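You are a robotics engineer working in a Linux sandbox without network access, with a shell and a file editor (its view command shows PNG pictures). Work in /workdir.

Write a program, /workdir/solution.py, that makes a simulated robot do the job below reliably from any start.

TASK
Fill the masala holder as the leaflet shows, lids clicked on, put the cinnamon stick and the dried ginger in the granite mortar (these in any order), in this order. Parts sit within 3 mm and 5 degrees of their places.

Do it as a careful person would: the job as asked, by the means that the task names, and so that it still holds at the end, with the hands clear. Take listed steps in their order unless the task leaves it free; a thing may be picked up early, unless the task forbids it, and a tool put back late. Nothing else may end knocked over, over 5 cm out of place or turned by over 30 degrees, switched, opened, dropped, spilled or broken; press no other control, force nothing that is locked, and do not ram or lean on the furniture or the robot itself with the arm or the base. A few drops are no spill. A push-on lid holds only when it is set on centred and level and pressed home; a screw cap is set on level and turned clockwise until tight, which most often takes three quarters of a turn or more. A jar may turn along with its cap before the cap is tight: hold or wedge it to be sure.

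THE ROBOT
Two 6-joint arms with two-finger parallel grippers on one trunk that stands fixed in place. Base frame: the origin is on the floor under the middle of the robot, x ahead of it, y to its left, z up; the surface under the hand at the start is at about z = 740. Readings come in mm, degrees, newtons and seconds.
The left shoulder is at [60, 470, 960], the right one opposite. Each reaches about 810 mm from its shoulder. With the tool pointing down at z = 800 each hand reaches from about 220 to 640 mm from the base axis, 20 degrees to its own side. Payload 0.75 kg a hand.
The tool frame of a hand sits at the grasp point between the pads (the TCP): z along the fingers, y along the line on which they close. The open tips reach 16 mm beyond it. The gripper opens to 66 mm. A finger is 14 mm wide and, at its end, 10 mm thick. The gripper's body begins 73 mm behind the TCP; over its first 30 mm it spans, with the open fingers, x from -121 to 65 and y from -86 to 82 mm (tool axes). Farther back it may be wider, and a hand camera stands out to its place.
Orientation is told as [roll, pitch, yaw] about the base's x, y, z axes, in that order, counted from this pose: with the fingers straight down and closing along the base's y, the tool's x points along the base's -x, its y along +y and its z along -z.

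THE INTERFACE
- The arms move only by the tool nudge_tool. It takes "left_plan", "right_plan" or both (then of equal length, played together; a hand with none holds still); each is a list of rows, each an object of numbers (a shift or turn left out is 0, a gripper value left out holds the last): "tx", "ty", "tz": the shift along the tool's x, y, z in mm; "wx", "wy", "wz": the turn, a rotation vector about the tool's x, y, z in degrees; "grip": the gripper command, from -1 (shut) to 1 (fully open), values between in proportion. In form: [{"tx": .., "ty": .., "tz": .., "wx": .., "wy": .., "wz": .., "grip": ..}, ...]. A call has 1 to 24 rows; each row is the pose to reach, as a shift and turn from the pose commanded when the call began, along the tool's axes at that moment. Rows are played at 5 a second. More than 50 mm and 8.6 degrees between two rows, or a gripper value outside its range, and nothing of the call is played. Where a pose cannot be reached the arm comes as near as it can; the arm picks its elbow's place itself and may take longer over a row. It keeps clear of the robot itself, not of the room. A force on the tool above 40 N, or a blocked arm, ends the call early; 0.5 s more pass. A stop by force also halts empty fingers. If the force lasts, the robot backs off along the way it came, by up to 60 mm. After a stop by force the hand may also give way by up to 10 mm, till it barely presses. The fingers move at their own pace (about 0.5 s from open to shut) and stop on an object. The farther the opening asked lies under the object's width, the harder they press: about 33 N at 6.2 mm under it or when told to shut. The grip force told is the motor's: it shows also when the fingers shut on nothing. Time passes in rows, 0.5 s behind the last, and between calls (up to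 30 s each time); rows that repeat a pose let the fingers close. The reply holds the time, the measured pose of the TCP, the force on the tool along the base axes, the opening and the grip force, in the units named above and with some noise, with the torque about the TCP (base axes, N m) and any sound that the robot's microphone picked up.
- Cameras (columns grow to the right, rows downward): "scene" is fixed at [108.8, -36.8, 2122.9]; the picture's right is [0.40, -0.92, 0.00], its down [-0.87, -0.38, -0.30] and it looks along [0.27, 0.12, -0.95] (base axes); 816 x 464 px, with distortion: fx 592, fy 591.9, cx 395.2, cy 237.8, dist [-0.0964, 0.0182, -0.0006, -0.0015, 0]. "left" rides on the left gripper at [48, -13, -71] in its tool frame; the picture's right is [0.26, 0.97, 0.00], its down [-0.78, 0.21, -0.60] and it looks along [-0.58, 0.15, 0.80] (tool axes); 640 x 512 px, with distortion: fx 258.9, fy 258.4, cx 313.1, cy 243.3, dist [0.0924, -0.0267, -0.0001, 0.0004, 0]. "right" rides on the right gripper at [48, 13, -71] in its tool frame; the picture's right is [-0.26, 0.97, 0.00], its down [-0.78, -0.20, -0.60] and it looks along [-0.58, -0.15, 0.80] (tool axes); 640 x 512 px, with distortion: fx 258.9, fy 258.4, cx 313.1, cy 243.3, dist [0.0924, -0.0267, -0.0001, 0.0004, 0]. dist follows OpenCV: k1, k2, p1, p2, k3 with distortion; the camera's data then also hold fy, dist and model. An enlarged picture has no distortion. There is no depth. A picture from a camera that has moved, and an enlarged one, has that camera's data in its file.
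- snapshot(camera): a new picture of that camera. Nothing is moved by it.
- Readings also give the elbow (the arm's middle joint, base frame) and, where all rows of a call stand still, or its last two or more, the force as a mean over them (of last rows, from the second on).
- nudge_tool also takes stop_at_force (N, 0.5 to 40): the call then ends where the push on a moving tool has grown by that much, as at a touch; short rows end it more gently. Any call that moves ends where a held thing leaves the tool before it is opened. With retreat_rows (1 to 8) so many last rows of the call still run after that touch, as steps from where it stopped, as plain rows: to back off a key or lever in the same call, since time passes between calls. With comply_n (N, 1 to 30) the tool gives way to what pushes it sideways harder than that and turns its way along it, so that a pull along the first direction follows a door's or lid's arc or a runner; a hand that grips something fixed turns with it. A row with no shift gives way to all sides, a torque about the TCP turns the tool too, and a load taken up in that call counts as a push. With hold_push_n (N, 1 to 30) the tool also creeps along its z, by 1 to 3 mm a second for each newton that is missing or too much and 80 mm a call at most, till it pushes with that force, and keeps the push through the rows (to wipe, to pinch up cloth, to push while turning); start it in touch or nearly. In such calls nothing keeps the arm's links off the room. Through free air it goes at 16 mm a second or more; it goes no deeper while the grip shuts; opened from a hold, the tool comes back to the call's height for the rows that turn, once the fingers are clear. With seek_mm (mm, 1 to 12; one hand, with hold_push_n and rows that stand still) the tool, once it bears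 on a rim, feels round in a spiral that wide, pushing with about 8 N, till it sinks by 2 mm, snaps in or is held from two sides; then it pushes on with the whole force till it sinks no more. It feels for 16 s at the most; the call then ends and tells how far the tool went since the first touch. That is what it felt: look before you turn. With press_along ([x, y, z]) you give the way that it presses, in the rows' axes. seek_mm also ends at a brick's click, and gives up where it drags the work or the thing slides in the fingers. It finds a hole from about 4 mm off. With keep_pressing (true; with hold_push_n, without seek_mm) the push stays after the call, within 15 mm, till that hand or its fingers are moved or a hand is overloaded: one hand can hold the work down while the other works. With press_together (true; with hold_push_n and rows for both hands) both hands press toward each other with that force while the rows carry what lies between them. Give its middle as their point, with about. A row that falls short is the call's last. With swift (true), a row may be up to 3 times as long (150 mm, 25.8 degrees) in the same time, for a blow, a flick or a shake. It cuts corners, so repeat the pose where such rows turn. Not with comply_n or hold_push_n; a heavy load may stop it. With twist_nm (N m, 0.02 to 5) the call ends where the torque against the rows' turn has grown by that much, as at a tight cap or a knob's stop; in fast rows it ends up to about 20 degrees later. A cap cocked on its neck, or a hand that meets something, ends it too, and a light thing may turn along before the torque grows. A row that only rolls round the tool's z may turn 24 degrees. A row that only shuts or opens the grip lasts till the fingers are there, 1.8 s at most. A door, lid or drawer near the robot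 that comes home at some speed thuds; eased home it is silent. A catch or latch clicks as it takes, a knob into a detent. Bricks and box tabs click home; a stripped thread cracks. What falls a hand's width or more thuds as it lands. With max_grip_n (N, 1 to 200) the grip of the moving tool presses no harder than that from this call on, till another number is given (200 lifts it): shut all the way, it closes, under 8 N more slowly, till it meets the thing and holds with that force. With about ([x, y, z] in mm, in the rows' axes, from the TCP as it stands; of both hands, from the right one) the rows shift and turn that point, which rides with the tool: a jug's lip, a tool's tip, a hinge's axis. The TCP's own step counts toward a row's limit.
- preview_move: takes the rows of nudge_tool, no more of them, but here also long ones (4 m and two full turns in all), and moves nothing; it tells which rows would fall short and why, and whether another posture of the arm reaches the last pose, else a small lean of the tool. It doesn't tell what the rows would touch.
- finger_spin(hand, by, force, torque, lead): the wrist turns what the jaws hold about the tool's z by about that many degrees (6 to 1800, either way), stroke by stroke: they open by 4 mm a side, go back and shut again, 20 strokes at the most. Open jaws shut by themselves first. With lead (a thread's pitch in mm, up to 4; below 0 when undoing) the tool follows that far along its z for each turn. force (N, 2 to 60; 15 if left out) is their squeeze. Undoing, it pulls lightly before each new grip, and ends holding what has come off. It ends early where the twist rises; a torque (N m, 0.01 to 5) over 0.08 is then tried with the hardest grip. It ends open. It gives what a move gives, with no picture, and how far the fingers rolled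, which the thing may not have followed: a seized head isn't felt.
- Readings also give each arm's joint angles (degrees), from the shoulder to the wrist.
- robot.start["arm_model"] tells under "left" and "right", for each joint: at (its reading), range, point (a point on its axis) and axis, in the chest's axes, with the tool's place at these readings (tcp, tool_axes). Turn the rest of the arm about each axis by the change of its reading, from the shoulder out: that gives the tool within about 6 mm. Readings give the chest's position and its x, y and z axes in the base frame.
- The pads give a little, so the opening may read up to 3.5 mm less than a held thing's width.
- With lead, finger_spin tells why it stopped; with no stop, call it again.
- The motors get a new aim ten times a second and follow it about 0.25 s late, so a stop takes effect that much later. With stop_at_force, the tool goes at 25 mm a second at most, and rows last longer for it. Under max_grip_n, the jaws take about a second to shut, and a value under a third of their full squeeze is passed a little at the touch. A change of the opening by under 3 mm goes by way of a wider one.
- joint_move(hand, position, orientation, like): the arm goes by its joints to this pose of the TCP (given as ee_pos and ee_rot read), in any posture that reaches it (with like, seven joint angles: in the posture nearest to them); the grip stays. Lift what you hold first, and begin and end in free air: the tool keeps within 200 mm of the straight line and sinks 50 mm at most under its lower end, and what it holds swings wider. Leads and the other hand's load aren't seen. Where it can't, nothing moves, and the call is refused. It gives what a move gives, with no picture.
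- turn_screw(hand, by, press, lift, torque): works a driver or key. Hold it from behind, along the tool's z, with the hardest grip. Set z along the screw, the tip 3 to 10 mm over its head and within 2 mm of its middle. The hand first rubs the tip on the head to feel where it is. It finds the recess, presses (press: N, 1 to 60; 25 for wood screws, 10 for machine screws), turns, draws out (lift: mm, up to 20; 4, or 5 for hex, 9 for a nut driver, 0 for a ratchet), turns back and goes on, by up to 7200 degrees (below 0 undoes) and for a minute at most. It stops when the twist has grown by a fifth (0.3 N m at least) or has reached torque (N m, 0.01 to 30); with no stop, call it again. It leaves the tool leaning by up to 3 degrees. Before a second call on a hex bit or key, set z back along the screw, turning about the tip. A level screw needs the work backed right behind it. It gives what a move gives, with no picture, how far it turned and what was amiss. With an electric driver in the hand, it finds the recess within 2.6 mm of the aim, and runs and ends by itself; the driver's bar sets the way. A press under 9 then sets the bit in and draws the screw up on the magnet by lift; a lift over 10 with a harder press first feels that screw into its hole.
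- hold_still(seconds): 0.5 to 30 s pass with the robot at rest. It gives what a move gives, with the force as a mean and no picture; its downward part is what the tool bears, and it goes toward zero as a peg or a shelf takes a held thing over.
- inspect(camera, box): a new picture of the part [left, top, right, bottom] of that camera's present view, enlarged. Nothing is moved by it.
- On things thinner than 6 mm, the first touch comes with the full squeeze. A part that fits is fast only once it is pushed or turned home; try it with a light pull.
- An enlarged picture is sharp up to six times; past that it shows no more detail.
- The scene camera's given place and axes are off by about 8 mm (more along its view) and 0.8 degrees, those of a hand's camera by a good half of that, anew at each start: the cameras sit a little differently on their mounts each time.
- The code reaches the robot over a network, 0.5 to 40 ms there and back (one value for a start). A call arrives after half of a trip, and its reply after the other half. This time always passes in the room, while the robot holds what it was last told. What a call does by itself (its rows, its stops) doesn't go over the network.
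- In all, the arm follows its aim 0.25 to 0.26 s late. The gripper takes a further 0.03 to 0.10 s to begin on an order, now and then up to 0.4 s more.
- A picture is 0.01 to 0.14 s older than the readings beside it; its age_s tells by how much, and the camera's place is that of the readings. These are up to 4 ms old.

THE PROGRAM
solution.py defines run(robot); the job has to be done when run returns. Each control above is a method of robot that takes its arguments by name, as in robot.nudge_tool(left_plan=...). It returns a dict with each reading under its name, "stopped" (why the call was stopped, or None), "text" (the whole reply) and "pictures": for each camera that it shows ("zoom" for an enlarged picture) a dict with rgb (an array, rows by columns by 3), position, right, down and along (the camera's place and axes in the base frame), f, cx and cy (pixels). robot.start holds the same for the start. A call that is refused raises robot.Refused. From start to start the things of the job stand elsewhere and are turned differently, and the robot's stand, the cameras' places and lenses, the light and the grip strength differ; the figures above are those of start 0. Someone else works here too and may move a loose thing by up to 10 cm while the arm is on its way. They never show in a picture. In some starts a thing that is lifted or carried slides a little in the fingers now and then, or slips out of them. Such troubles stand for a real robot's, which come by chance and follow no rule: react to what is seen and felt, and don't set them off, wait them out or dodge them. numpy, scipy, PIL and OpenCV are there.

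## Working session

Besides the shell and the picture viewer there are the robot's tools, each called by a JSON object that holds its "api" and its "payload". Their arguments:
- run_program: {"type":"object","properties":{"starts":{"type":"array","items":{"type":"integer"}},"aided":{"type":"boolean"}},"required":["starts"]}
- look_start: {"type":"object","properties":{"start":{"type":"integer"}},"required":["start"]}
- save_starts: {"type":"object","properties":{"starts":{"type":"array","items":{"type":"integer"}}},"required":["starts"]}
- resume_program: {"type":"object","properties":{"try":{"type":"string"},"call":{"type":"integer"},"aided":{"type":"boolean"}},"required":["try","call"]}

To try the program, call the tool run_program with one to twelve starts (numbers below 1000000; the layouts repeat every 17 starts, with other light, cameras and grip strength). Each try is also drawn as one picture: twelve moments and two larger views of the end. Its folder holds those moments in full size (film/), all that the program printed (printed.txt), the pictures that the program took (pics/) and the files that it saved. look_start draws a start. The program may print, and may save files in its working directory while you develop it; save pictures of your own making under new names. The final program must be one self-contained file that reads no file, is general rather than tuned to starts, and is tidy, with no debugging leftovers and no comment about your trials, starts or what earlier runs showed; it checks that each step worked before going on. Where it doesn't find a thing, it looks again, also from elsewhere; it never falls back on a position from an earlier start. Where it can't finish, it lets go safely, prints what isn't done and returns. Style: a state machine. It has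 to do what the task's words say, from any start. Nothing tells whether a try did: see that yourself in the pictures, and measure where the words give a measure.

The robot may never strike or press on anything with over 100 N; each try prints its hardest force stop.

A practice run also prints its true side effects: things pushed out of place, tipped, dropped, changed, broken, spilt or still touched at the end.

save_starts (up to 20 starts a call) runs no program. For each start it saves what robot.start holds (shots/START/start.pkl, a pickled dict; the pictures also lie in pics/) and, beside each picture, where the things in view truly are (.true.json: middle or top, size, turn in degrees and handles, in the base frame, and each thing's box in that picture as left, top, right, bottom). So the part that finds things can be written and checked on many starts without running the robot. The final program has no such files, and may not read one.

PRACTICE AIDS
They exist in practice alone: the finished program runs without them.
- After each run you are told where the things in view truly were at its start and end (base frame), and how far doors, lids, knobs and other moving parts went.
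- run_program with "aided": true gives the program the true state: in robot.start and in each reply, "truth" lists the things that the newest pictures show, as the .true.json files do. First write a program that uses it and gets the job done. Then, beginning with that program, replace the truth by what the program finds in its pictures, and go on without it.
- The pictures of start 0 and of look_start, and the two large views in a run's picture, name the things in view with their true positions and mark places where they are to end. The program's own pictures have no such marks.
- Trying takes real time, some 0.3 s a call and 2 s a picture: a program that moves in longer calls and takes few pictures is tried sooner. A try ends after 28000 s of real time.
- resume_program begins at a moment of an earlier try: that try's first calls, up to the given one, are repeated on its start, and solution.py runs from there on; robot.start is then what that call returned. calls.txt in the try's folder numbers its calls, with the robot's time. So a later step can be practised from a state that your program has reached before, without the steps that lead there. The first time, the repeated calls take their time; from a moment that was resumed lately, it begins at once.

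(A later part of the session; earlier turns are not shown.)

```bash
cd /workdir; cat src/50_plan.py
```

```text
# ---------------------------------------------------------------- planning grasps and ways

WIDE_OPEN = 66.0
HOLDER_GYRATION = 130.0


def box_points(low, high, spacing=18):
    axes = [np.linspace(a, b, int(np.ceil((b - a) / spacing)) + 1) for a, b in zip(low, high)]
    points = np.array(list(itertools.product(*axes)))
    return points[((points == low) | (points == high)).any(1)]


HAND_BODY = np.vstack([box_points((-32, -86, -110), (36, 82, -70), 23), box_points((30, -26, -103), (65, 26, -84)),
                       box_points((-121, -30, -140), (-40, 30, -82), 30), box_points((-45, -45, -230), (45, 45, -110), 45)])


def finger_points(opening):
    return np.array([(x * (6.5 + 0.3 * back), side * (opening / 2 + y * max(9, 4 + 0.45 * back)), 16 - back)
                     for back in (0, 8, 16, 24, 34, 44, 56, 70) for x in (-1, 0, 1) for y in (0, 1) for side in (-1, 1)])


class Terrain:
    """What is in the hand's way, as upright columns: each has a place, half sizes, a ring, a radius and a top."""

    def __init__(self, world, things):
        self.world = world
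        columns = [(world.holder, (170, 105), 0, 0, HOLDER_TOP - 7), (flat(0, 0, 0), (172, 700), 0, 0, 850)]
        columns += [(post, (0, 0), 0, 5, BOARD_TOP + 12) for post in world.posts]
        for thing in things:
            length, width, height = thing.kind.size
            ring = 40 if thing.name == "mortar" else 0
            top = apply(thing.pose, thing.kind.corners())[:, 2].max()
            columns.append((thing.pose @ pose(UP * height / 2), ((length - width) / 2, 0), ring,
                            width / 2 - ring + height / 2 * np.sin(lean_of(thing.pose)) * thing.kind.round, top))
        places, *rest = zip(*columns)
        self.centres = np.array([where[:2, 3] for where in places])
        self.cos, self.sin = np.array([rot_z(yaw_of(where))[:2, 0] for where in places]).T
        self.halves, self.rings, self.radii, self.tops = map(np.array, rest)

    def clearance(self, points, but_holder=False):
        """How far the nearest of these points is from the nearest obstacle, beside it or above it."""
        gap = min((points[:, 2] - self.world.clutter_at(points)).min(), self.world.board[1, 3] + 710 - points[:, 1].max(), 60)
        low = points[points[:, 2] < self.tops.max() + gap]
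        if len(low):
            x, y = (low[:, None, :2] - self.centres).transpose(2, 0, 1)
            along = np.maximum(np.abs(x * self.cos + y * self.sin) - self.halves[:, 0], 0)
            across = np.maximum(np.abs(y * self.cos - x * self.sin) - self.halves[:, 1], 0)
            beside = np.abs(np.hypot(along, across) - self.rings) - self.radii
            gap = min(gap, np.maximum(beside, low[:, 2:] - self.tops)[:, int(but_holder):].min())
        return gap

    def hand_clearance(self, tool, fingers):
        body = apply(tool, HAND_BODY)
        body[:, 2] -= 5
        return min(self.clearance(np.vstack([body, apply(tool, fingers)])), body[:, 2].min() - BOARD_TOP)


@dataclass
class Grip:
    """How a kind is held: the point between the pads, the height of the fingertips, the width there and the opening.

    A thing that is hard to reach may be held higher up, by the fingertips alone; spare tells by how much.
    """
    point: tuple
    tips: float
    width: float
    opening: float
    spare: float = 0.0
    round: bool = False

    def poses(self):
        """The tool's poses in the thing's frame, each with how much less sure it is than the plain one."""
        holds = [(tilt, 0, 0) for tilt in TILTS if tilt <= 48 and (tilt >= 0 or not self.round)]
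        holds += [(tilt, self.spare, short) for tilt in TILTS for short in (0, 4, 8, 12)
                  if self.spare and 30 + 2.5 * short <= tilt <= 56 + self.spare]
        (x, y, z), poses = self.point, []
        for (tilt, rise, short), side, azimuth in itertools.product(holds, sorted({y, -y}), [0, np.pi][:2 - self.round]):
            rotation = aimed(azimuth, tilt * DEG)
            depth = 16 - (z - self.tips - rise / 2 - 6 * abs(np.sin(tilt * DEG))) / np.cos(tilt * DEG)
            position = (x - short * np.cos(azimuth), side, z + rise * (0.5 + short / 25)) - depth * rotation[:, 2]
            poses.append((pose(position, rotation), (tilt / 25) ** 2 + 3 * (rise > 0) + short ** 2 / 5))
        return poses


TILTS = (-30, -20, -10, 0, 8, 16, 24, 30, 35, 39, 42, 45, 48, *range(50, 73, 2))
GRIPS = {
    "tin": Grip((0, 0, 35), 18, 44, 64, 16, True),
    "fallen": Grip((8, 0, 22), 12, 44, 64),
    "lid": Grip((0, 0, 8), 0.5, 52, 66, 4, True),
    "mortar": Grip((0, 39.7, 45), 35, 12, 26, 0, True),
    "pestle": Grip((-3, 0, 14.5), 10.5, 28, 42),
    "scoop": Grip((-22, 0, 14), 10, 26, 42),
    "cinnamon": Grip((0, 0, 7.5), 1.5, 14.5, 32, 3),
    "ginger": Grip((0, 0, 8), 1.5, 17, 34, 3),
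}
UNTURNED = [np.eye(4)]
SPINS = [flat(0, 0, 0, angle) for angle in np.arange(0, 360, 10) * DEG]
TIPPED = [spin @ pose(5 * UP, rot_y(12 * DEG)) for spin in SPINS]
HOVER = 70.0


def strain(arm, tool):
    """How awkward a tool pose, and the hover above it, are for the arm; infinite where it can't take them."""
    joints = arm.model.rough_joints(tool)
    room = np.minimum(joint_room(joints), joint_room(arm.model.rough_joints(shifted(tool, HOVER * UP))))
    effort = (10 / (np.abs(room) / DEG + 3)) ** 2 + (joints[..., 3] / 1.2) ** 2 + (joints[..., 5] / 2) ** 2
    return np.where(room > 0, effort, np.inf)


def bearing_of(arm, point):
    x, y, _ = point - shoulder(arm.hand)
    return np.arctan2(y, x)


@dataclass
class Way:
    """One way for an arm to hold a thing at a place; where is the thing's pose, turned to suit it if it may be."""
    effort: float
    arm: Arm
    grasp: np.ndarray
    doubt: float
    where: np.ndarray


def ways(arms, grasps, where, spins, terrain, opening):
    """For each arm and each of the grasps, the easiest way to hold a thing at this pose."""
    fingers, found = finger_points(opening), []
    for arm in arms:
        bearing = bearing_of(arm, where[:3, 3])
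        x, y, _ = aimed(bearing, 55 * DEG)[:, 2] @ where[:3, :3]
        turned = where @ flat(0, 0, 0, np.arctan2(y, x) * (len(spins) > 1)) @ np.array(spins)
        tipping = np.array([15 * lean_of(spin) for spin in spins])
        for grasp, doubt in grasps:
            best = Way(np.inf, arm, grasp, doubt, where)
            tools = turned @ grasp
            camera_behind = tools[:, :3, 0] @ rot_z(bearing)[:, 0] < (-0.3 if doubt > 2.5 and len(spins) > 1 else 0.8)
            efforts = np.where(camera_behind, strain(arm, tools) + tipping, np.inf)
            for index in efforts.argsort():
                if efforts[index] >= best.effort:
                    break
                clearance = terrain.hand_clearance(tools[index], fingers) if terrain else np.inf
                effort = efforts[index] + (8 / (clearance + 1)) ** 2 if clearance > 2 else np.inf
                if effort < best.effort:
                    best.effort, best.where = effort, turned[index]
            found.append(best)
    return found


def least(options):
    return min((way.effort + way.doubt for way in options), default=np.inf)


@dataclass(eq=False)
class Seat:
    """Where a thing is to end, in the holder's frame, and how far it slides in to get there."""
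    title: str
    name: str
    pose: np.ndarray
    depth: float

    @property
    def kind_name(self):
        return "tin" if self.name in SPICES else self.name

    @property
    def spins(self):
        return SPINS if KINDS[self.kind_name].round or not self.depth else UNTURNED

    def thing(self, holder):
        return Thing(self.name, holder @ self.pose)


STAGES = [
    [Seat(f"{spice} tin in its well", spice, flat(*WELLS[spice], -12), 12) for spice in SPICES],
    [Seat(f"lid on the {spice} tin", "lid", flat(*WELLS[spice], 29.5), 10.5) for spice in SPICES],
    [Seat("mortar in its recess", "mortar", flat(*MORTAR_RECESS, -12), 12)],
    [Seat("pestle in its slot", "pestle", flat(*PESTLE_SLOT, -12), 9)],
    [Seat("scoop in its slot", "scoop", flat(*SCOOP_SLOT, -12), 11)],
    [Seat(f"{name} in the mortar", name, flat(*MORTAR_RECESS, 20), 0) for name in ("cinnamon", "ginger")],
]
SEATS = list(itertools.chain(*STAGES))


@dataclass
class Move:
    """One pick and one setting down; with no seat, the thing is only set down at a handier spot."""
    effort: float
    arm: Arm
    thing: Thing
    grasp: np.ndarray
    start: np.ndarray
    end: np.ndarray
    seat: Seat
    holder: np.ndarray

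    @property
    def grip_point(self):
        x, y, z = GRIPS[self.thing.kind_name].point
        return np.array([x, np.copysign(y, self.grasp[1, 3]), z])


@dataclass
class Pull:
    """The shut fingers dip into a hollow of the holder at one pose and draw it along to the other."""
    arm: Arm
    start: np.ndarray
    end: np.ndarray
    holder: np.ndarray


def easiest(moves):
    return min((move for move in moves if move and move.effort < np.inf), key=lambda move: move.effort, default=None)


class Planner:
    """Chooses the next move from what is known of the world."""

    def __init__(self, arms, world, done):
        self.arms, self.world = arms, world
        self.placed = [seat.thing(world.holder) for seat in done if seat.depth]
        self.left = [seat for seat in SEATS if seat not in done]
        self.due = next((due for due in ([seat for seat in stage if seat not in done] for stage in STAGES) if due), [])

    def terrain(self, *without, more=()):
        return Terrain(self.world, [thing for thing in (*self.world.things, *self.placed, *more) if thing not in without])

    def filled_by_then(self, thing):
        """What else may have been put into the holder when this thing's turn comes."""
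        last = max(index for index, stage in enumerate(STAGES) if thing.name in [seat.name for seat in stage])
        return [seat.thing(self.world.holder) for seat in itertools.chain(*STAGES[:last + 1]) if seat.depth and seat in self.left]

    def picks(self, thing, terrain, where=None, spins=SPINS):
        grip = GRIPS[thing.kind_name]
        return ways(self.arms, grip.poses, thing.pose if where is None else where, spins if grip.round else UNTURNED,
                    terrain, grip.opening)

    def settings(self, seat, terrain):
        grip = GRIPS[seat.kind_name]
        return ways(self.arms, grip.poses, self.world.holder @ seat.pose, seat.spins, terrain, grip.width + 6)

    def rightings(self, thing):
        """The ways to stand a fallen tin up on a free spot."""
        grasps = [(RIGHTED @ grasp, 0) for grasp, _ in GRIPS["fallen"].poses]
        options = [ways(self.arms, grasps, spot, SPINS[::2] + TIPPED[::2], self.terrain(thing), GRIPS["fallen"].opening)
                   for spot in self.free_spots(thing)[::24]]
        best = [min(each, key=lambda way: way.effort) for each in zip(*options)]
        return [replace(way, where=way.where @ RIGHTED) for way in best]

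    def landing(self, arm, held, places, spins):
        """The easiest way to set a thing down at one of these places as it is held; or None."""
        options = [way for where in places
                   for way in ways([arm], [(inverse(held.pose), 0)], where, spins, self.terrain(), arm.opening + 6)]
        return min((way for way in options if way.effort < np.inf), key=lambda way: way.effort, default=None)

    def joined(self, thing, picks, settings, seat):
        return easiest(Move(pick.effort + put.effort + pick.doubt, pick.arm, thing, pick.grasp, pick.where, put.where,
                            seat, self.world.holder) for pick, put in zip(picks, settings))

    def free_spots(self, thing, unwanted=lambda where: False):
        """Poses on the board, between the two arms, at which the thing would stand well clear of all else."""
        terrain, spots = self.terrain(thing), []
        half_length, half_width = np.array(BOARD_SIZE) / 2 - thing.kind.size[0] / 2 - 8
        for x, y in itertools.product(np.linspace(-half_length, half_length, 38), np.linspace(-half_width, half_width, 15)):
            where = self.world.board @ flat(x, y, 0)
            gap = terrain.clearance(where[None, :3, 3]) - thing.kind.size[0] / 2
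            if gap > 10 and not unwanted(where):
                spots.append((abs(where[1, 3]) / 20 + where[0, 3] / 20 - min(gap, 25), where))
        chosen = []
        for _, where in sorted(spots, key=lambda each: each[0]):
            if len(chosen) < 12 and all(apart(where, other) > 50 for other in chosen):
                chosen.append(where)
        yaws = [0] if thing.kind.round else np.arange(0, 360, 30) * DEG
        return [where @ flat(0, 0, 0, yaw) for where in chosen for yaw in yaws]

    def aside(self, thing, seat=None, unwanted=lambda where: False):
        """The move to a free spot from which the thing will be easiest to take to its seat; the effort is of both."""
        picks = self.picks(thing, self.terrain(thing))
        if least(picks) == np.inf:
            return None
        steep = min(picks, key=lambda way: way.effort + way.doubt).grasp[2, 0] < -0.65 and thing.kind.round
        seat = seat or next(seat for seat in self.left + SEATS if seat.name == thing.name)
        settings = self.rightings(thing) if thing.fallen else self.settings(seat, self.terrain(*self.world.things))
        terrain, moves = self.terrain(thing, more=self.filled_by_then(thing)), []
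        for spot in self.free_spots(thing, unwanted):
            there = self.picks(thing, terrain, spot)
            first = self.joined(thing, picks, self.picks(thing, terrain, spot, SPINS + TIPPED) if steep else there, None)
            second = self.joined(thing, there, settings, seat)
            if first:
                first.effort += 3 + (second.effort if second else 100)
                moves.append(first)
        return easiest(moves)

    def delivery(self, things, seat):
        """The move of one of these things to the seat, or toward it where that is much easier."""
        fallen = things[0].fallen
        settings = self.rightings(things[0]) if fallen else self.settings(seat, self.terrain(*things))
        picks = {thing: self.picks(thing, self.terrain(thing)) for thing in things}
        direct = easiest(self.joined(thing, picks[thing], settings, None if fallen else seat) for thing in things)
        if least(settings) == np.inf or direct and direct.effort < 7:
            return direct
        detour = self.aside(min(things, key=lambda each: least(picks[each])), seat)
        return easiest([direct, detour if detour and detour.effort < 100 else None])

    def unblocking(self, thing):
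        """The move that takes away a neighbour which hampers the grasp of this thing."""
        hampered = least(self.picks(thing, self.terrain(thing)))
        near = sorted((other for other in self.world.things if other is not thing and apart(other.pose, thing.pose) < 170),
                      key=lambda other: apart(other.pose, thing.pose))
        for count, other in enumerate(near * int(hampered > 10), 1):
            if least(self.picks(thing, self.terrain(thing, *near[:count]))) < hampered - 8:
                move = self.aside(other, unwanted=lambda where: apart(where, thing.pose) < 150)
                if move:
                    return move
        return None

    def urgent(self, thing):
        """Whether a thing lies on the holder, or so close behind it that the filled holder would be in the way."""
        if not within(self.world.holder, HOLDER_SIZE, thing.pose[:3, 3], -130):
            return False
        now, then = (least(self.picks(thing, self.terrain(*self.world.things, more=more)))
                     for more in ((), self.filled_by_then(thing)))
        return within(self.world.holder, HOLDER_SIZE, thing.pose[:3, 3]) or then > now + 4

    def room_for(self, pull):
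        """A move that takes a thing out of the holder's way, or None."""
        def crowds(where):
            return within(pull.holder, HOLDER_SIZE, where[:3, 3], -55)

        things = [thing for thing in self.world.things if crowds(thing.pose) and thing.name != "pestle"]
        return next(filter(None, (self.aside(thing, unwanted=crowds) for thing in things)), None)

    def next_move(self):
        """Urgent things go first; then the seats that are hardest to reach, since the nearer ones would screen them."""
        seats = sorted(self.due, key=lambda seat: -least(self.settings(seat, None)))
        for thing in filter(self.urgent, self.world.things):
            seat = next((seat for seat in seats if seat.name == thing.name), None)
            move = self.unblocking(thing) or seat and self.delivery([thing], seat) or self.aside(thing)
            if move:
                return move
        hampered = []
        for seat in seats:
            things = self.world.named(seat.name)
            move = things and self.delivery(things, seat)
            if move and least(self.picks(move.thing, self.terrain(move.thing))) < 10:
                return move
            hampered.append((things, move or None))
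        for things, _ in hampered:
            for move in filter(None, map(self.unblocking, things)):
                return move
        return easiest(move for _, move in hampered)

    def awkwardness(self, holder):
        """How far beyond comfort the seats that are left would lie with the holder at this pose."""
        world, total = copy.copy(self.world), 0.0
        world.holder = holder
        for seat in (seat for seat in self.left if seat.depth):
            terrain = Terrain(world, [other.thing(holder) for other in SEATS[:SEATS.index(seat)] if other.name != "lid"])
            where, grip, efforts = holder @ seat.pose, GRIPS[seat.kind_name], []
            for arm in self.arms:
                spin = flat(0, 0, 0, (bearing_of(arm, where[:3, 3]) - yaw_of(where)) * grip.round)
                efforts.append(least(ways([arm], grip.poses, where, [spin], None if grip.round else terrain, grip.width + 6)))
            total += np.clip(min(efforts) - 8, 0, 30) + min(*efforts, 8) / 8
        return total

    def pull(self):
        """A pull that brings the seats within easy reach and leaves the holder near its first place; or None."""
        world, terrain = self.world, Terrain(self.world, [])
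        best, chosen = self.awkwardness(world.holder) - 5, None
        edge = rectangle(np.zeros(3), *HOLDER_SIZE, spacing=12).points - 18 * UP
        hollows = [(seat.pose[:3, 3] * [1, 1, 0], 35.5 if seat.name == "mortar" else 23.5)
                   for seat in self.left if seat.kind_name in ("tin", "mortar") and best > 4]
        for (centre, radius), angle in itertools.product(hollows, np.arange(0, 360, 12) * DEG):
            way, holder, length = rot_z(angle)[:, 0], world.holder, 0
            while length < 57 and way @ holder[:3, :3] @ centre > 0:
                ahead = dragged(holder, centre, way * 3)
                if (apart(ahead, world.first_holder) > 41 or abs(yaw_of(inverse(world.first_holder) @ ahead)) > 20 * DEG
                        or terrain.clearance(apply(ahead, edge), but_holder=True) < 15):
                    break
                holder, length = ahead, length + 3
            if length > 8 and (score := self.awkwardness(holder)) < best:
                if dip := self.dip(apply(world.holder, centre), way, radius, length):
                    best, chosen = score, Pull(*dip, holder)
        return chosen

    def dip(self, centre, way, radius, length):
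        """The easiest arm and its two poses for a pull by this length with the fingers in the hollow at this centre."""
        options, terrain = [(np.inf, None)], self.terrain()
        for arm, tilt in itertools.product(self.arms, (0, 10, 20)):
            rotation = aimed(bearing_of(arm, centre), tilt * DEG)
            start = pose(centre - 11 * UP - 16 * rotation[:, 2], rotation)
            end = shifted(start, way * (length + radius - np.abs(way @ rotation[:, :2]) @ (6.8, 7)))
            if all(terrain.hand_clearance(shifted(tool, 11 * UP), finger_points(0)) > 3 for tool in (start, end)):
                options.append((strain(arm, start) + strain(arm, end) + tilt / 10, (arm, start, end)))
        return min(options, key=lambda each: each[0])[1]


def dragged(holder, point, shift):
    """Where the holder slides to when a point of it is drawn a little way."""
    lever = holder[:3, :3] @ point
    swing = np.cross(lever, shift)[2] / (HOLDER_GYRATION ** 2 + lever @ lever)
    return pose(holder[:3, 3] + shift - swing * np.cross(UP, lever), rot_z(swing) @ holder[:3, :3])


def route(arm, goal, terrain, held=None):
    """Legs of tool poses that lead up, across and down to a goal, no higher than need be.

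    held is the thing in the hand, with its pose in the tool's frame; it is kept as level as it is at both ends.
    """
    start = arm.tool
    first, last = arm.model.joints(start), arm.model.joints(goal)
    parts = np.linspace(0, 1, 3 + int(np.abs(last - first)[:3].max() / (1.5 * DEG) + np.abs(last - first).max() / (8 * DEG)))
    across = [arm.model.tool(first + part * (last - first)) for part in parts]
    points = finger_points(WIDE_OPEN if held is None else arm.opening)
    for part, where in zip(parts, across):
        where[2, 3] = start[2, 3] + part * (goal[2, 3] - start[2, 3])
        if held is not None:
            upward = unit(start[2, :3] + part * (goal[2, :3] - start[2, :3]))
            where[:3, :3] = turn(np.cross(where[:3, :3] @ upward, UP)) @ where[:3, :3]
    if held is not None:
        points = np.vstack([points, *(apply(held.pose, held.kind.corners() * (part, part, 1)) for part in (0, 0.5, 1))])
    margin = 22 if held is None else 28

    def clear(where):
        low = apply(where, points)
        return min(terrain.hand_clearance(where, points), (low[:, 2] - terrain.world.surface(low)).min()) > margin

    height = 0.0
    for where in across:
        while not clear(shifted(where, UP * max(height - where[2, 3], 0))) and height < 1100:
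            height = max(height, where[2, 3]) + 4
    across = [shifted(where, UP * max(height - where[2, 3], 0)) for where in across]
    legs = [[between(start, across[0], part) for part in np.linspace(0, 1, 6)], across,
            [between(across[-1], goal, part) for part in np.linspace(0, 1, 6)]]
    return [leg for leg in legs if np.abs(as_step(inverse(leg[0]) @ leg[-1]) / spread(1, 0.5)).max() > 1]
```

```bash
cd /workdir; grep -n "SETBACK\|STOP" runs/017_start34/out.txt | head -30; grep -n "SETBACK\|STOP" runs/017_start30/out.txt | head -30; cat dev/o.sh; cat dev/tr.py
```

```text
231:    STOP time_s: 489.0 | left_ee_pos: [58.7, 148.6, 1094.2] | left_ee_rot: [0.1, -5.1, -90.3] | left_wrist_force: [0.2, -0.4, 0.8] | left_moment: [0.02, 0.04, 0.02] | left_gripper_width: 60.5 | left_finger_force: 0.0 | left_joint angles: [90.3, -10.3, 0.0, 95.1, -0.1, 90.1, -0.1] | left_elbow: [56.4, 464.4, 1265.4] | right_ee
232:SETBACK Stopped('stopped in row 7 (right hand): the arm was blocked; the commanded pose is now the measured one') 
235:    STOP time_s: 494.4 | left_ee_pos: [58.6, 148.6, 1094.1] | left_ee_rot: [0.1, -5.1, -90.4] | left_wrist_force: [-0.4, 0.5, 0.2] | left_moment: [0.05, 0.03, 0.0] | left_gripper_width: 60.5 | left_finger_force: 0.0 | left_joint angles: [90.3, -10.3, 0.0, 95.1, -0.1, 90.1, -0.1] | left_elbow: [56.4, 464.4, 1265.4] | right_ee_
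236:SETBACK Stopped('stopped in row 9 (right hand): the arm was blocked; the commanded pose is now the measured one') 
239:    STOP time_s: 500.0 | left_ee_pos: [58.5, 148.7, 1094.0] | left_ee_rot: [0.1, -5.1, -90.4] | left_wrist_force: [0.4, -0.3, -0.4] | left_moment: [0.02, 0.05, -0.02] | left_gripper_width: 60.5 | left_finger_force: 0.0 | left_joint angles: [90.4, -10.3, 0.0, 95.1, -0.1, 90.1, -0.1] | left_elbow: [56.4, 464.4, 1265.4] | right_
240:SETBACK Stopped('stopped in row 10 (right hand): the arm was blocked; the commanded pose is now the measured one') 
243:    STOP time_s: 505.4 | left_ee_pos: [58.4, 148.7, 1094.0] | left_ee_rot: [0.1, -5.1, -90.4] | left_wrist_force: [0.9, -0.8, -0.5] | left_moment: [-0.03, 0.0, -0.02] | left_gripper_width: 60.5 | left_finger_force: 0.1 | left_joint angles: [90.4, -10.3, 0.0, 95.1, -0.1, 90.1, -0.1] | left_elbow: [56.4, 464.4, 1265.4] | right_
244:SETBACK Stopped('stopped in row 8 (right hand): the arm was blocked; the commanded pose is now the measured one') 
246:    STOP time_s: 507.8 | left_ee_pos: [58.4, 148.7, 1094.0] | left_ee_rot: [0.1, -5.1, -90.4] | left_wrist_force: [0.3, -0.2, -0.9] | left_moment: [0.01, -0.05, -0.02] | left_gripper_width: 60.5 | left_finger_force: 0.1 | left_joint angles: [90.4, -10.3, 0.0, 95.1, -0.1, 90.1, -0.1] | left_elbow: [56.4, 464.4, 1265.4] | right
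247:SETBACK Stopped('stopped in row 3 (right hand): the arm was blocked; the commanded pose is now the measured one') 
250:    STOP time_s: 513.0 | left_ee_pos: [58.4, 148.7, 1094.0] | left_ee_rot: [0.1, -5.1, -90.4] | left_wrist_force: [0.5, -0.4, 0.3] | left_moment: [-0.03, 0.04, -0.01] | left_gripper_width: 60.5 | left_finger_force: 0.0 | left_joint angles: [90.4, -10.3, 0.0, 95.1, -0.1, 90.1, -0.1] | left_elbow: [56.4, 464.4, 1265.4] | right_
251:SETBACK Stopped('stopped in row 8 (right hand): the arm was blocked; the commanded pose is now the measured one') 
254:    STOP time_s: 518.4 | left_ee_pos: [58.4, 148.7, 1094.0] | left_ee_rot: [0.2, -5.1, -90.4] | left_wrist_force: [0.9, 0.0, -0.2] | left_moment: [-0.02, 0.02, -0.02] | left_gripper_width: 60.5 | left_finger_force: 0.2 | left_joint angles: [90.4, -10.3, 0.0, 95.1, -0.2, 90.1, -0.1] | left_elbow: [56.4, 464.4, 1265.4] | right_
255:SETBACK Stopped('stopped in row 9 (right hand): the arm was blocked; the commanded pose is now the measured one') 
258:    STOP time_s: 531.8 | left_ee_pos: [58.4, 148.7, 1094.0] | left_ee_rot: [0.2, -5.1, -90.4] | left_wrist_force: [0.8, 0.1, 0.1] | left_moment: [0.04, 0.0, -0.02] | left_gripper_width: 60.5 | left_finger_force: 0.1 | left_joint angles: [90.4, -10.3, 0.0, 95.1, -0.2, 90.1, -0.1] | left_elbow: [56.4, 464.4, 1265.4] | right_ee_
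259:SETBACK Stopped('stopped in row 20 (right hand): the arm was blocked; the commanded pose is now the measured one') 
261:    STOP time_s: 534.6 | left_ee_pos: [58.4, 148.7, 1094.0] | left_ee_rot: [0.2, -5.1, -90.4] | left_wrist_force: [0.5, 0.4, -1.1] | left_moment: [-0.01, -0.01, -0.03] | left_gripper_width: 60.5 | left_finger_force: 0.0 | left_joint angles: [90.4, -10.3, 0.0, 95.1, -0.2, 90.1, -0.1] | left_elbow: [56.4, 464.4, 1265.4] | right
263:    STOP time_s: 543.0 | left_ee_pos: [40.6, 147.6, 1095.8] | left_ee_rot: [-0.3, -5.9, -99.6] | left_wrist_force: [0.2, 1.3, 2.3] | left_moment: [-0.35, -0.23, -0.15] | left_gripper_width: 60.5 | left_finger_force: 0.1 | left_joint angles: [92.8, -10.5, 0.0, 95.0, 1.0, 89.7, -6.8] | left_elbow: [63.8, 469.3, 1266.8] | right_
264:SETBACK Stopped('stopped in row 20 (right hand): the arm was blocked (hand on the other arm); the commanded pose is now the measured one') 
223:    STOP time_s: 478.3 | left_ee_pos: [404.6, -163.7, 798.0] | left_ee_rot: [-4.6, -45.7, -63.3] | left_wrist_force: [0.6, -2.1, -0.8] | left_moment: [0.01, 0.23, -0.04] | left_gripper_width: 14.1 | left_finger_force: 29.1 | left_joint angles: [59.4, 64.5, 0.0, 44.6, 16.8, 26.5, -17.9] | left_elbow: [211.0, 214.9, 1035.1] | r
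224:SETBACK Stopped('stopped in row 6 (left hand): the arm was blocked; the commanded pose is now the measured one') 
226:    STOP time_s: 480.7 | left_ee_pos: [404.4, -163.7, 797.4] | left_ee_rot: [-4.5, -46.0, -62.8] | left_wrist_force: [1.0, -1.4, 0.0] | left_moment: [0.13, 0.18, 0.0] | left_gripper_width: 14.1 | left_finger_force: 29.3 | left_joint angles: [59.6, 64.3, 0.0, 45.2, 16.0, 25.6, -16.8] | left_elbow: [212.1, 214.7, 1038.3] | righ
227:SETBACK Stopped('stopped in row 4 (left hand): the arm was blocked; the commanded pose is now the measured one') 
229:    STOP time_s: 483.1 | left_ee_pos: [404.9, -163.7, 797.9] | left_ee_rot: [-5.3, -46.1, -61.7] | left_wrist_force: [0.4, -0.3, -2.8] | left_moment: [0.11, 0.15, -0.01] | left_gripper_width: 14.1 | left_finger_force: 29.1 | left_joint angles: [59.6, 64.3, 0.0, 45.4, 16.1, 25.3, -16.1] | left_elbow: [209.4, 213.7, 1038.3] | r
230:SETBACK Stopped('stopped in row 4 (left hand): the arm was blocked; the commanded pose is now the measured one') 
232:    STOP time_s: 485.5 | left_ee_pos: [405.5, -164.4, 798.2] | left_ee_rot: [-5.7, -46.8, -61.1] | left_wrist_force: [0.2, -0.1, 1.1] | left_moment: [0.35, 0.04, 0.02] | left_gripper_width: 14.1 | left_finger_force: 28.6 | left_joint angles: [59.5, 64.2, 0.0, 45.8, 16.9, 24.3, -16.6] | left_elbow: [209.4, 213.7, 1038.3] | rig
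233:SETBACK Stopped('stopped in row 4 (left hand): the arm was blocked; the commanded pose is now the measured one') 
235:    STOP time_s: 488.0 | left_ee_pos: [405.3, -163.5, 798.4] | left_ee_rot: [-7.0, -46.0, -59.1] | left_wrist_force: [-0.2, 0.8, 0.5] | left_moment: [0.31, 0.03, 0.06] | left_gripper_width: 14.1 | left_finger_force: 28.9 | left_joint angles: [59.6, 64.1, 0.0, 45.6, 15.7, 25.1, -14.0] | left_elbow: [209.4, 213.7, 1038.3] | rig
236:SETBACK Stopped('stopped in row 4 (left hand): the arm was blocked; the commanded pose is now the measured one') 
238:    STOP time_s: 490.4 | left_ee_pos: [405.3, -164.0, 798.4] | left_ee_rot: [-7.8, -46.3, -57.6] | left_wrist_force: [-0.6, 1.4, 0.8] | left_moment: [0.26, -0.02, -0.02] | left_gripper_width: 13.8 | left_finger_force: 28.8 | left_joint angles: [59.7, 64.0, 0.0, 46.0, 15.5, 24.4, -12.8] | left_elbow: [206.6, 213.5, 1038.9] | r
239:SETBACK Stopped('stopped in row 4 (left hand): the arm was blocked; the commanded pose is now the measured one') 
241:    STOP time_s: 492.9 | left_ee_pos: [407.6, -163.9, 804.7] | left_ee_rot: [-10.2, -45.3, -54.2] | left_wrist_force: [-0.4, 0.0, -3.0] | left_moment: [0.03, 0.2, -0.04] | left_gripper_width: 13.8 | left_finger_force: 28.6 | left_joint angles: [59.5, 64.0, 0.0, 44.5, 14.5, 26.5, -9.3] | left_elbow: [210.8, 214.7, 1037.5] | ri
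242:SETBACK Stopped('stopped in row 4 (left hand): the arm was blocked; the commanded pose is now the measured one') 
244:    STOP time_s: 495.4 | left_ee_pos: [409.0, -164.3, 805.6] | left_ee_rot: [-10.3, -45.7, -53.4] | left_wrist_force: [-2.4, 2.4, -3.5] | left_moment: [-0.01, 0.19, -0.01] | left_gripper_width: 13.8 | left_finger_force: 29.5 | left_joint angles: [59.5, 63.9, 0.0, 44.6, 13.7, 25.9, -8.1] | left_elbow: [210.8, 214.7, 1037.5] | 
245:SETBACK Stopped('stopped in row 4 (left hand): the arm was blocked; the commanded pose is now the measured one') 
247:    STOP time_s: 498.3 | left_ee_pos: [410.6, -165.2, 806.0] | left_ee_rot: [-10.9, -46.5, -52.4] | left_wrist_force: [1.7, -1.9, -4.0] | left_moment: [-0.02, 0.13, -0.03] | left_gripper_width: 13.8 | left_finger_force: 29.3 | left_joint angles: [59.5, 63.9, 0.0, 45.0, 13.9, 24.5, -7.8] | left_elbow: [210.8, 214.7, 1037.5] | 
#!/bin/bash
# o.sh run t0 t1 [width]
awk -v a=${2:-0} -v b=${3:-99999} '/^ *[0-9]+\.[0-9] [a-z_]+$/ {t=$1; if ($2=="approach"||$2=="recover"||$2=="search"||$2=="draw_holder"||$2=="press_from_above") if (t>=a&&t<=b) print; next} t>=a&&t<=b {print}' runs/$1/out.txt | cut -c1-${4:-170} | sed 's/  */ /g'
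import sys
from rs import *
d='runs/'+sys.argv[1]; t0,t1=map(float,sys.argv[2:4])
t=0
S=iter(sights(d))
for e in read_log(d):
    if e['what']=='move':
        t=e['reply']['time_s']; h=e['hand']; r=e['reply']
        if t0<=t<=t1: print('%.1f'%t,h[0],e['rows'],np.round(r[h+'_ee_pos']),'q',(e['joints']/DEG).round(1),'lag',((e['command']-e['joints'])/DEG).round(1),'F',r[h+'_wrist_force'],'w',r[h+'_gripper_width'],r.get('heard') or '',(r['stopped'] or '')[:70])
    elif e['what']=='sight':
        e=next(S)
        if t0<=t<=t1: print('   sight',e['call'])
```

```bash
cd /workdir; dev/o.sh 017_start34 455 492 200; ./py dev/tr.py 017_start34 470 510 | cut -c1-220; echo; dev/o.sh 017_start30 455 481 200; ./py dev/tr.py 017_start30 465 490 | cut -c1-220
```

```text
 check [ 0.63 -1.72 0.6 ] lean 2.1 yaw 60.7 support 0.90 70 holder 0.97 117 ['snap']
 192 holder [494.05 74.84] -89.5 mor(451,-236,746/0) pes(571,-211,746/0) sco(320,-151,746/0) cin(579,304,746/0) gin(331,172,746/0)
 mortar right to mortar in its recess tilt 45 effort 7.1
 462.2 approach
 found [7.61 0.99 0.09] lean 0.2 (0.0) yaw -0.0 support 0.93 0.90 182
 found [-0.48 0.07 0.34] lean 0.4 (0.2) yaw -0.0 support 0.82 0.79 123
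 at [-1.92 0.66 -0.98] dz 2.1 q2 39.0 q5 52.2
 width 13.8 23.6
 wider 7.5 0.83 96 from 0.22 22
 in hand [ 2.63 4.14 -1.44 1.04 -3.82 0.45] support 0.83 96 width 13.6
 holder [ 1.41 -4.92 -4.01 -0.04 -0.06 0.58] support 1.00 10
 STOP time_s: 489.0 | left_ee_pos: [58.7, 148.6, 1094.2] | left_ee_rot: [0.1, -5.1, -90.3] | left_wrist_force: [0.2, -0.4, 0.8] | left_moment: [0.02, 0.04, 0.02] | left_gripper_width: 60.5 | left_f
SETBACK Stopped('stopped in row 7 (right hand): the arm was blocked; the commanded pose is now the measured one') 
 489.0 recover
470.6 r 3 [ 464. -194.  821.] q [ 50.9  35.9  97.6 -59.3  54.2 117.5] lag [-0.2 -0.3 -0.4 -0.9 -0.6  0.8] F [-2.3, -3.0, 1.3] w 25.8  
   sight 438
472.2 r 5 [ 464. -194.  796.] q [ 50.9  39.   98.1 -62.2  52.2 122.3] lag [-0.2 -0.   0.2 -0.3 -0.5  0.1] F [0.0, 0.1, 3.4] w 26.3  
473.1 r 2 [ 464. -194.  796.] q [ 50.9  39.   98.  -62.2  52.2 122.2] lag [-0.1 -1.4 -0.5 -0.1 -0.2  0. ] F [-0.4, -3.3, 0.4] w 25.8  
474.3 r 2 [ 464. -194.  797.] q [ 50.9  39.   97.9 -62.   52.5 122.3] lag [-0.1 -1.4 -0.3 -0.3 -0.4 -0.1] F [-0.9, -3.2, -0.1] w 13.8  
479.7 r 24 [438.  23. 901.] q [ 60.   36.   79.7 -48.9  32.4  68.2] lag [-0.  -0.8 -1.3  0.2 -0.6 -1.3] F [-2.5, -4.7, -3.7] w 13.8  
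485.0 r 24 [408. 172. 905.] q [ 60.6  56.9  40.    5.9  35.1 -11.4] lag [ 0.  -0.9 -1.9  0.6  0.2 -1.2] F [-4.1, -9.0, -4.4] w 13.7  
486.4 r 4 [407. 172. 857.] q [ 60.6  59.8  43.4   8.   29.  -14. ] lag [ 0.1 -0.6 -1.5 -0.2  0.1 -0.3] F [1.1, 0.2, -3.1] w 13.6  
   sight 445
489.0 r 7 [407. 172. 874.] q [ 60.6  59.6  39.8   6.5  34.3 -11.5] lag [-0.1 -7.6 -1.3  0.1  0.2 -0.7] F [2.7, 2.4, -3.4] w 13.6  stopped in row 7 (right hand): the arm was blocked; the commanded pose
490.1 r 3 [409. 176. 887.] q [ 60.6  59.7  37.9   6.4  34.5 -11.2] lag [-0.1 -3.2  0.7  0.2 -0.8 -0.3] F [1.8, 2.5, -5.0] w 13.6  
491.3 r 3 [410. 179. 900.] q [ 60.6  59.5  36.3   6.3  35.5 -10.7] lag [-0.1 -5.6 -1.4 -0.3  0.6  0.1] F [3.9, 7.5, -8.9] w 13.6  
494.4 r 24 [412. 160. 860.] q [60.3 59.9 40.5  3.1 36.1 -4.7] lag [ -1.4 -24.9  31.4 -44.   -2.7  62.2] F [-4.0, -6.6, -5.0] w 13.6  stopped in row 9 (right hand): the arm was blocked; the commanded pose
495.6 r 3 [413. 164. 865.] q [60.4 60.  40.   3.5 35.2 -4.8] lag [-0.1 -3.3 -0.6 -0.4  0.3  0.2] F [5.0, 9.0, -6.4] w 13.6  
496.7 r 3 [415. 168. 879.] q [60.4 60.  37.8  3.5 36.3 -4.5] lag [-0.1 -5.9 -0.5 -0.2  0.4  0. ] F [3.6, 6.7, -9.3] w 13.6  
500.0 r 24 [416. 148. 850.] q [60.  60.1 40.4  0.4 39.2  1.3] lag [ -1.6 -25.9  32.2 -40.4  -3.2  58.7] F [-3.6, -6.8, -4.7] w 13.5  stopped in row 10 (right hand): the arm was blocked; the commanded pos
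501.1 r 3 [419. 156. 870.] q [60.  60.1 37.7  0.8 39.9  1. ] lag [-0.1 -3.1  1.6 -0.4 -1.2  0.3] F [-1.4, -2.4, -6.8] w 13.5  
502.5 r 4 [421. 163. 904.] q [60.  59.8 32.7  1.4 43.1  0.8] lag [-0.1 -5.4  2.1 -0.7 -1.6  0.4] F [3.4, 4.7, -8.5] w 13.5  
505.4 r 24 [425. 145. 865.] q [59.6 60.8 35.8 -1.7 44.4  6.5] lag [ -2.8 -28.4  39.3 -43.1   0.6  68.1] F [-3.9, -6.9, -4.4] w 13.5  stopped in row 8 (right hand): the arm was blocked; the commanded pose
506.5 r 3 [426. 150. 877.] q [59.7 60.8 34.2 -1.1 44.4  6. ] lag [-0.1 -3.1  0.4 -0.6 -0.5  0.5] F [-0.8, -0.3, -7.1] w 13.1  
507.8 r 3 [426. 151. 879.] q [59.7 60.7 34.1 -1.  44.1  6.4] lag [-0.1 -5.4 -3.3 -0.2  2.1 -0.4] F [1.4, 3.4, -3.8] w 13.1  stopped in row 3 (right hand): the arm was blocked; the commanded pose
508.9 r 3 [427. 153. 880.] q [59.7 60.7 34.5 -0.8 42.9  6.5] lag [-0.1 -3.2 -1.5 -0.2  0.6 -0. ] F [0.7, 2.8, -7.6] w 13.1  

 137 holder [495.43 90.37] -96.4 mor(436,-151,746/0) pes(561,-202,746/0) sco(355,-201,746/0) cin(325,73,746/0) gin(312,203,746/0)
 mortar left to mortar in its recess tilt 48 effort 7.8
 465.4 approach
 found [ 1.2 0.39 -2.39] lean 0.3 (0.0) yaw -0.0 support 0.84 0.79 168
 found [ 0.13 -0.16 0.82] lean 0.3 (0.3) yaw 0.0 support 0.87 0.84 190
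 at [ 0.01 0.06 -0.07] dz 0.0 q2 65.0 q5 24.0
 width 14.2 28.4
 STOP time_s: 478.3 | left_ee_pos: [404.6, -163.7, 798.0] | left_ee_rot: [-4.6, -45.7, -63.3] | left_wrist_force: [0.6, -2.1, -0.8] | left_moment: [0.01, 0.23, -0.04] | left_gripper_width: 14.1 | l
SETBACK Stopped('stopped in row 6 (left hand): the arm was blocked; the commanded pose is now the measured one') 
 478.3 recover
 STOP time_s: 480.7 | left_ee_pos: [404.4, -163.7, 797.4] | left_ee_rot: [-4.5, -46.0, -62.8] | left_wrist_force: [1.0, -1.4, 0.0] | left_moment: [0.13, 0.18, 0.0] | left_gripper_width: 14.1 | left
SETBACK Stopped('stopped in row 4 (left hand): the arm was blocked; the commanded pose is now the measured one') 
 480.7 recover
 STOP time_s: 483.1 | left_ee_pos: [404.9, -163.7, 797.9] | left_ee_rot: [-5.3, -46.1, -61.7] | left_wrist_force: [0.4, -0.3, -2.8] | left_moment: [0.11, 0.15, -0.01] | left_gripper_width: 14.1 | l
SETBACK Stopped('stopped in row 4 (left hand): the arm was blocked; the commanded pose is now the measured one') 
465.4 r 20 [  60. -147. 1093.] q [ 90.  -10.2  95.2  -0.1  89.7  -0.1] lag [ 0.2 -1.6 -0.8 -0.   0.3  0. ] F [0.4, 2.0, -2.1] w 22.9  
471.6 l 22 [ 403. -166.  839.] q [-59.6  60.2  45.8 -16.3  28.1  18.6] lag [ 0.1 -0.6 -0.6 -0.  -0.8  0.1] F [-3.7, 7.3, 1.1] w 26.0  
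   sight 388
472.9 l 3 [ 406. -167.  823.] q [-59.4  62.   45.7 -17.3  26.   20. ] lag [ 0.1 -0.2 -1.1  0.1  0.2 -0.2] F [-2.6, 3.0, 0.9] w 26.0  
   sight 390
474.5 l 5 [ 407. -167.  797.] q [-59.4  65.   44.8 -18.6  24.   21.3] lag [-0.  -0.3 -0.9 -0.2 -0.1  0.2] F [-4.7, 5.3, 3.0] w 25.5  
475.4 l 2 [ 407. -167.  797.] q [-59.4  65.   44.7 -18.5  24.   21. ] lag [-0.  -1.7 -0.4 -0.2 -0.1  0.3] F [1.1, -0.7, -0.6] w 25.6  
476.5 l 2 [ 408. -167.  797.] q [-59.3  65.   44.8 -18.6  23.9  21.1] lag [-0.1 -1.7 -0.5 -0.   0.1  0.2] F [1.7, -1.0, -0.5] w 14.2  
478.3 l 24 [ 405. -164.  798.] q [-59.4  64.5  44.7 -16.7  26.4  17.8] lag [ -0.7 -22.5  25.3  43.2  -9.8 -52.8] F [0.6, -2.1, -0.8] w 14.1  stopped in row 6 (left hand): the arm was blocked; the commanded pose 
479.5 l 3 [ 405. -164.  798.] q [-59.5  64.5  45.  -16.4  25.6  17.3] lag [ 0.1 -3.2 -1.4 -0.4  0.2  0.5] F [1.7, -2.5, -4.0] w 14.1  
480.7 l 4 [ 404. -164.  797.] q [-59.6  64.3  45.3 -16.   25.5  16.7] lag [ 0.1 -7.9 -0.7  1.   2.3 -1.1] F [1.0, -1.4, 0.0] w 14.1  stopped in row 4 (left hand): the arm was blocked; the commanded pose 
481.8 l 3 [ 406. -165.  800.] q [-59.6  64.3  45.3 -16.3  24.7  16.8] lag [-0.  -3.2 -1.1  0.2  0.2 -0.1] F [6.3, -8.8, -8.4] w 14.1  
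483.1 l 4 [ 405. -164.  798.] q [-59.6  64.2  45.4 -16.2  25.3  16.2] lag [-0.1 -8.  -0.5  1.4  1.5 -1.1] F [0.4, -0.3, -2.8] w 14.1  stopped in row 4 (left hand): the arm was blocked; the commanded pose 
484.3 l 3 [ 407. -166.  800.] q [-59.5  64.2  45.5 -16.7  24.1  16.4] lag [-0.  -3.2 -1.2  0.4  0.6 -0.2] F [3.0, -4.8, -8.5] w 14.1  
485.5 l 4 [ 406. -164.  798.] q [-59.5  64.2  45.9 -16.9  24.2  16.6] lag [-0.  -8.  -0.8  1.8  2.  -2. ] F [0.2, -0.1, 1.1] w 14.1  stopped in row 4 (left hand): the arm was blocked; the commanded pose 
486.7 l 3 [ 406. -166.  800.] q [-59.6  64.2  45.7 -16.8  23.9  15.5] lag [-0.  -3.3 -0.8 -0.1 -0.3  1.1] F [0.1, -1.0, -7.9] w 14.1  
488.0 l 4 [ 405. -164.  798.] q [-59.6  64.1  45.6 -15.9  25.1  14.1] lag [-0.  -8.  -0.3  0.6  0.9 -0.5] F [-0.2, 0.8, 0.5] w 14.1  stopped in row 4 (left hand): the arm was blocked; the commanded pose 
489.2 l 3 [ 406. -165.  800.] q [-59.6  64.1  45.7 -16.2  24.3  13.4] lag [-0.  -3.2 -1.2  0.2  0.2  0.7] F [3.2, -5.1, -7.8] w 13.8  
```

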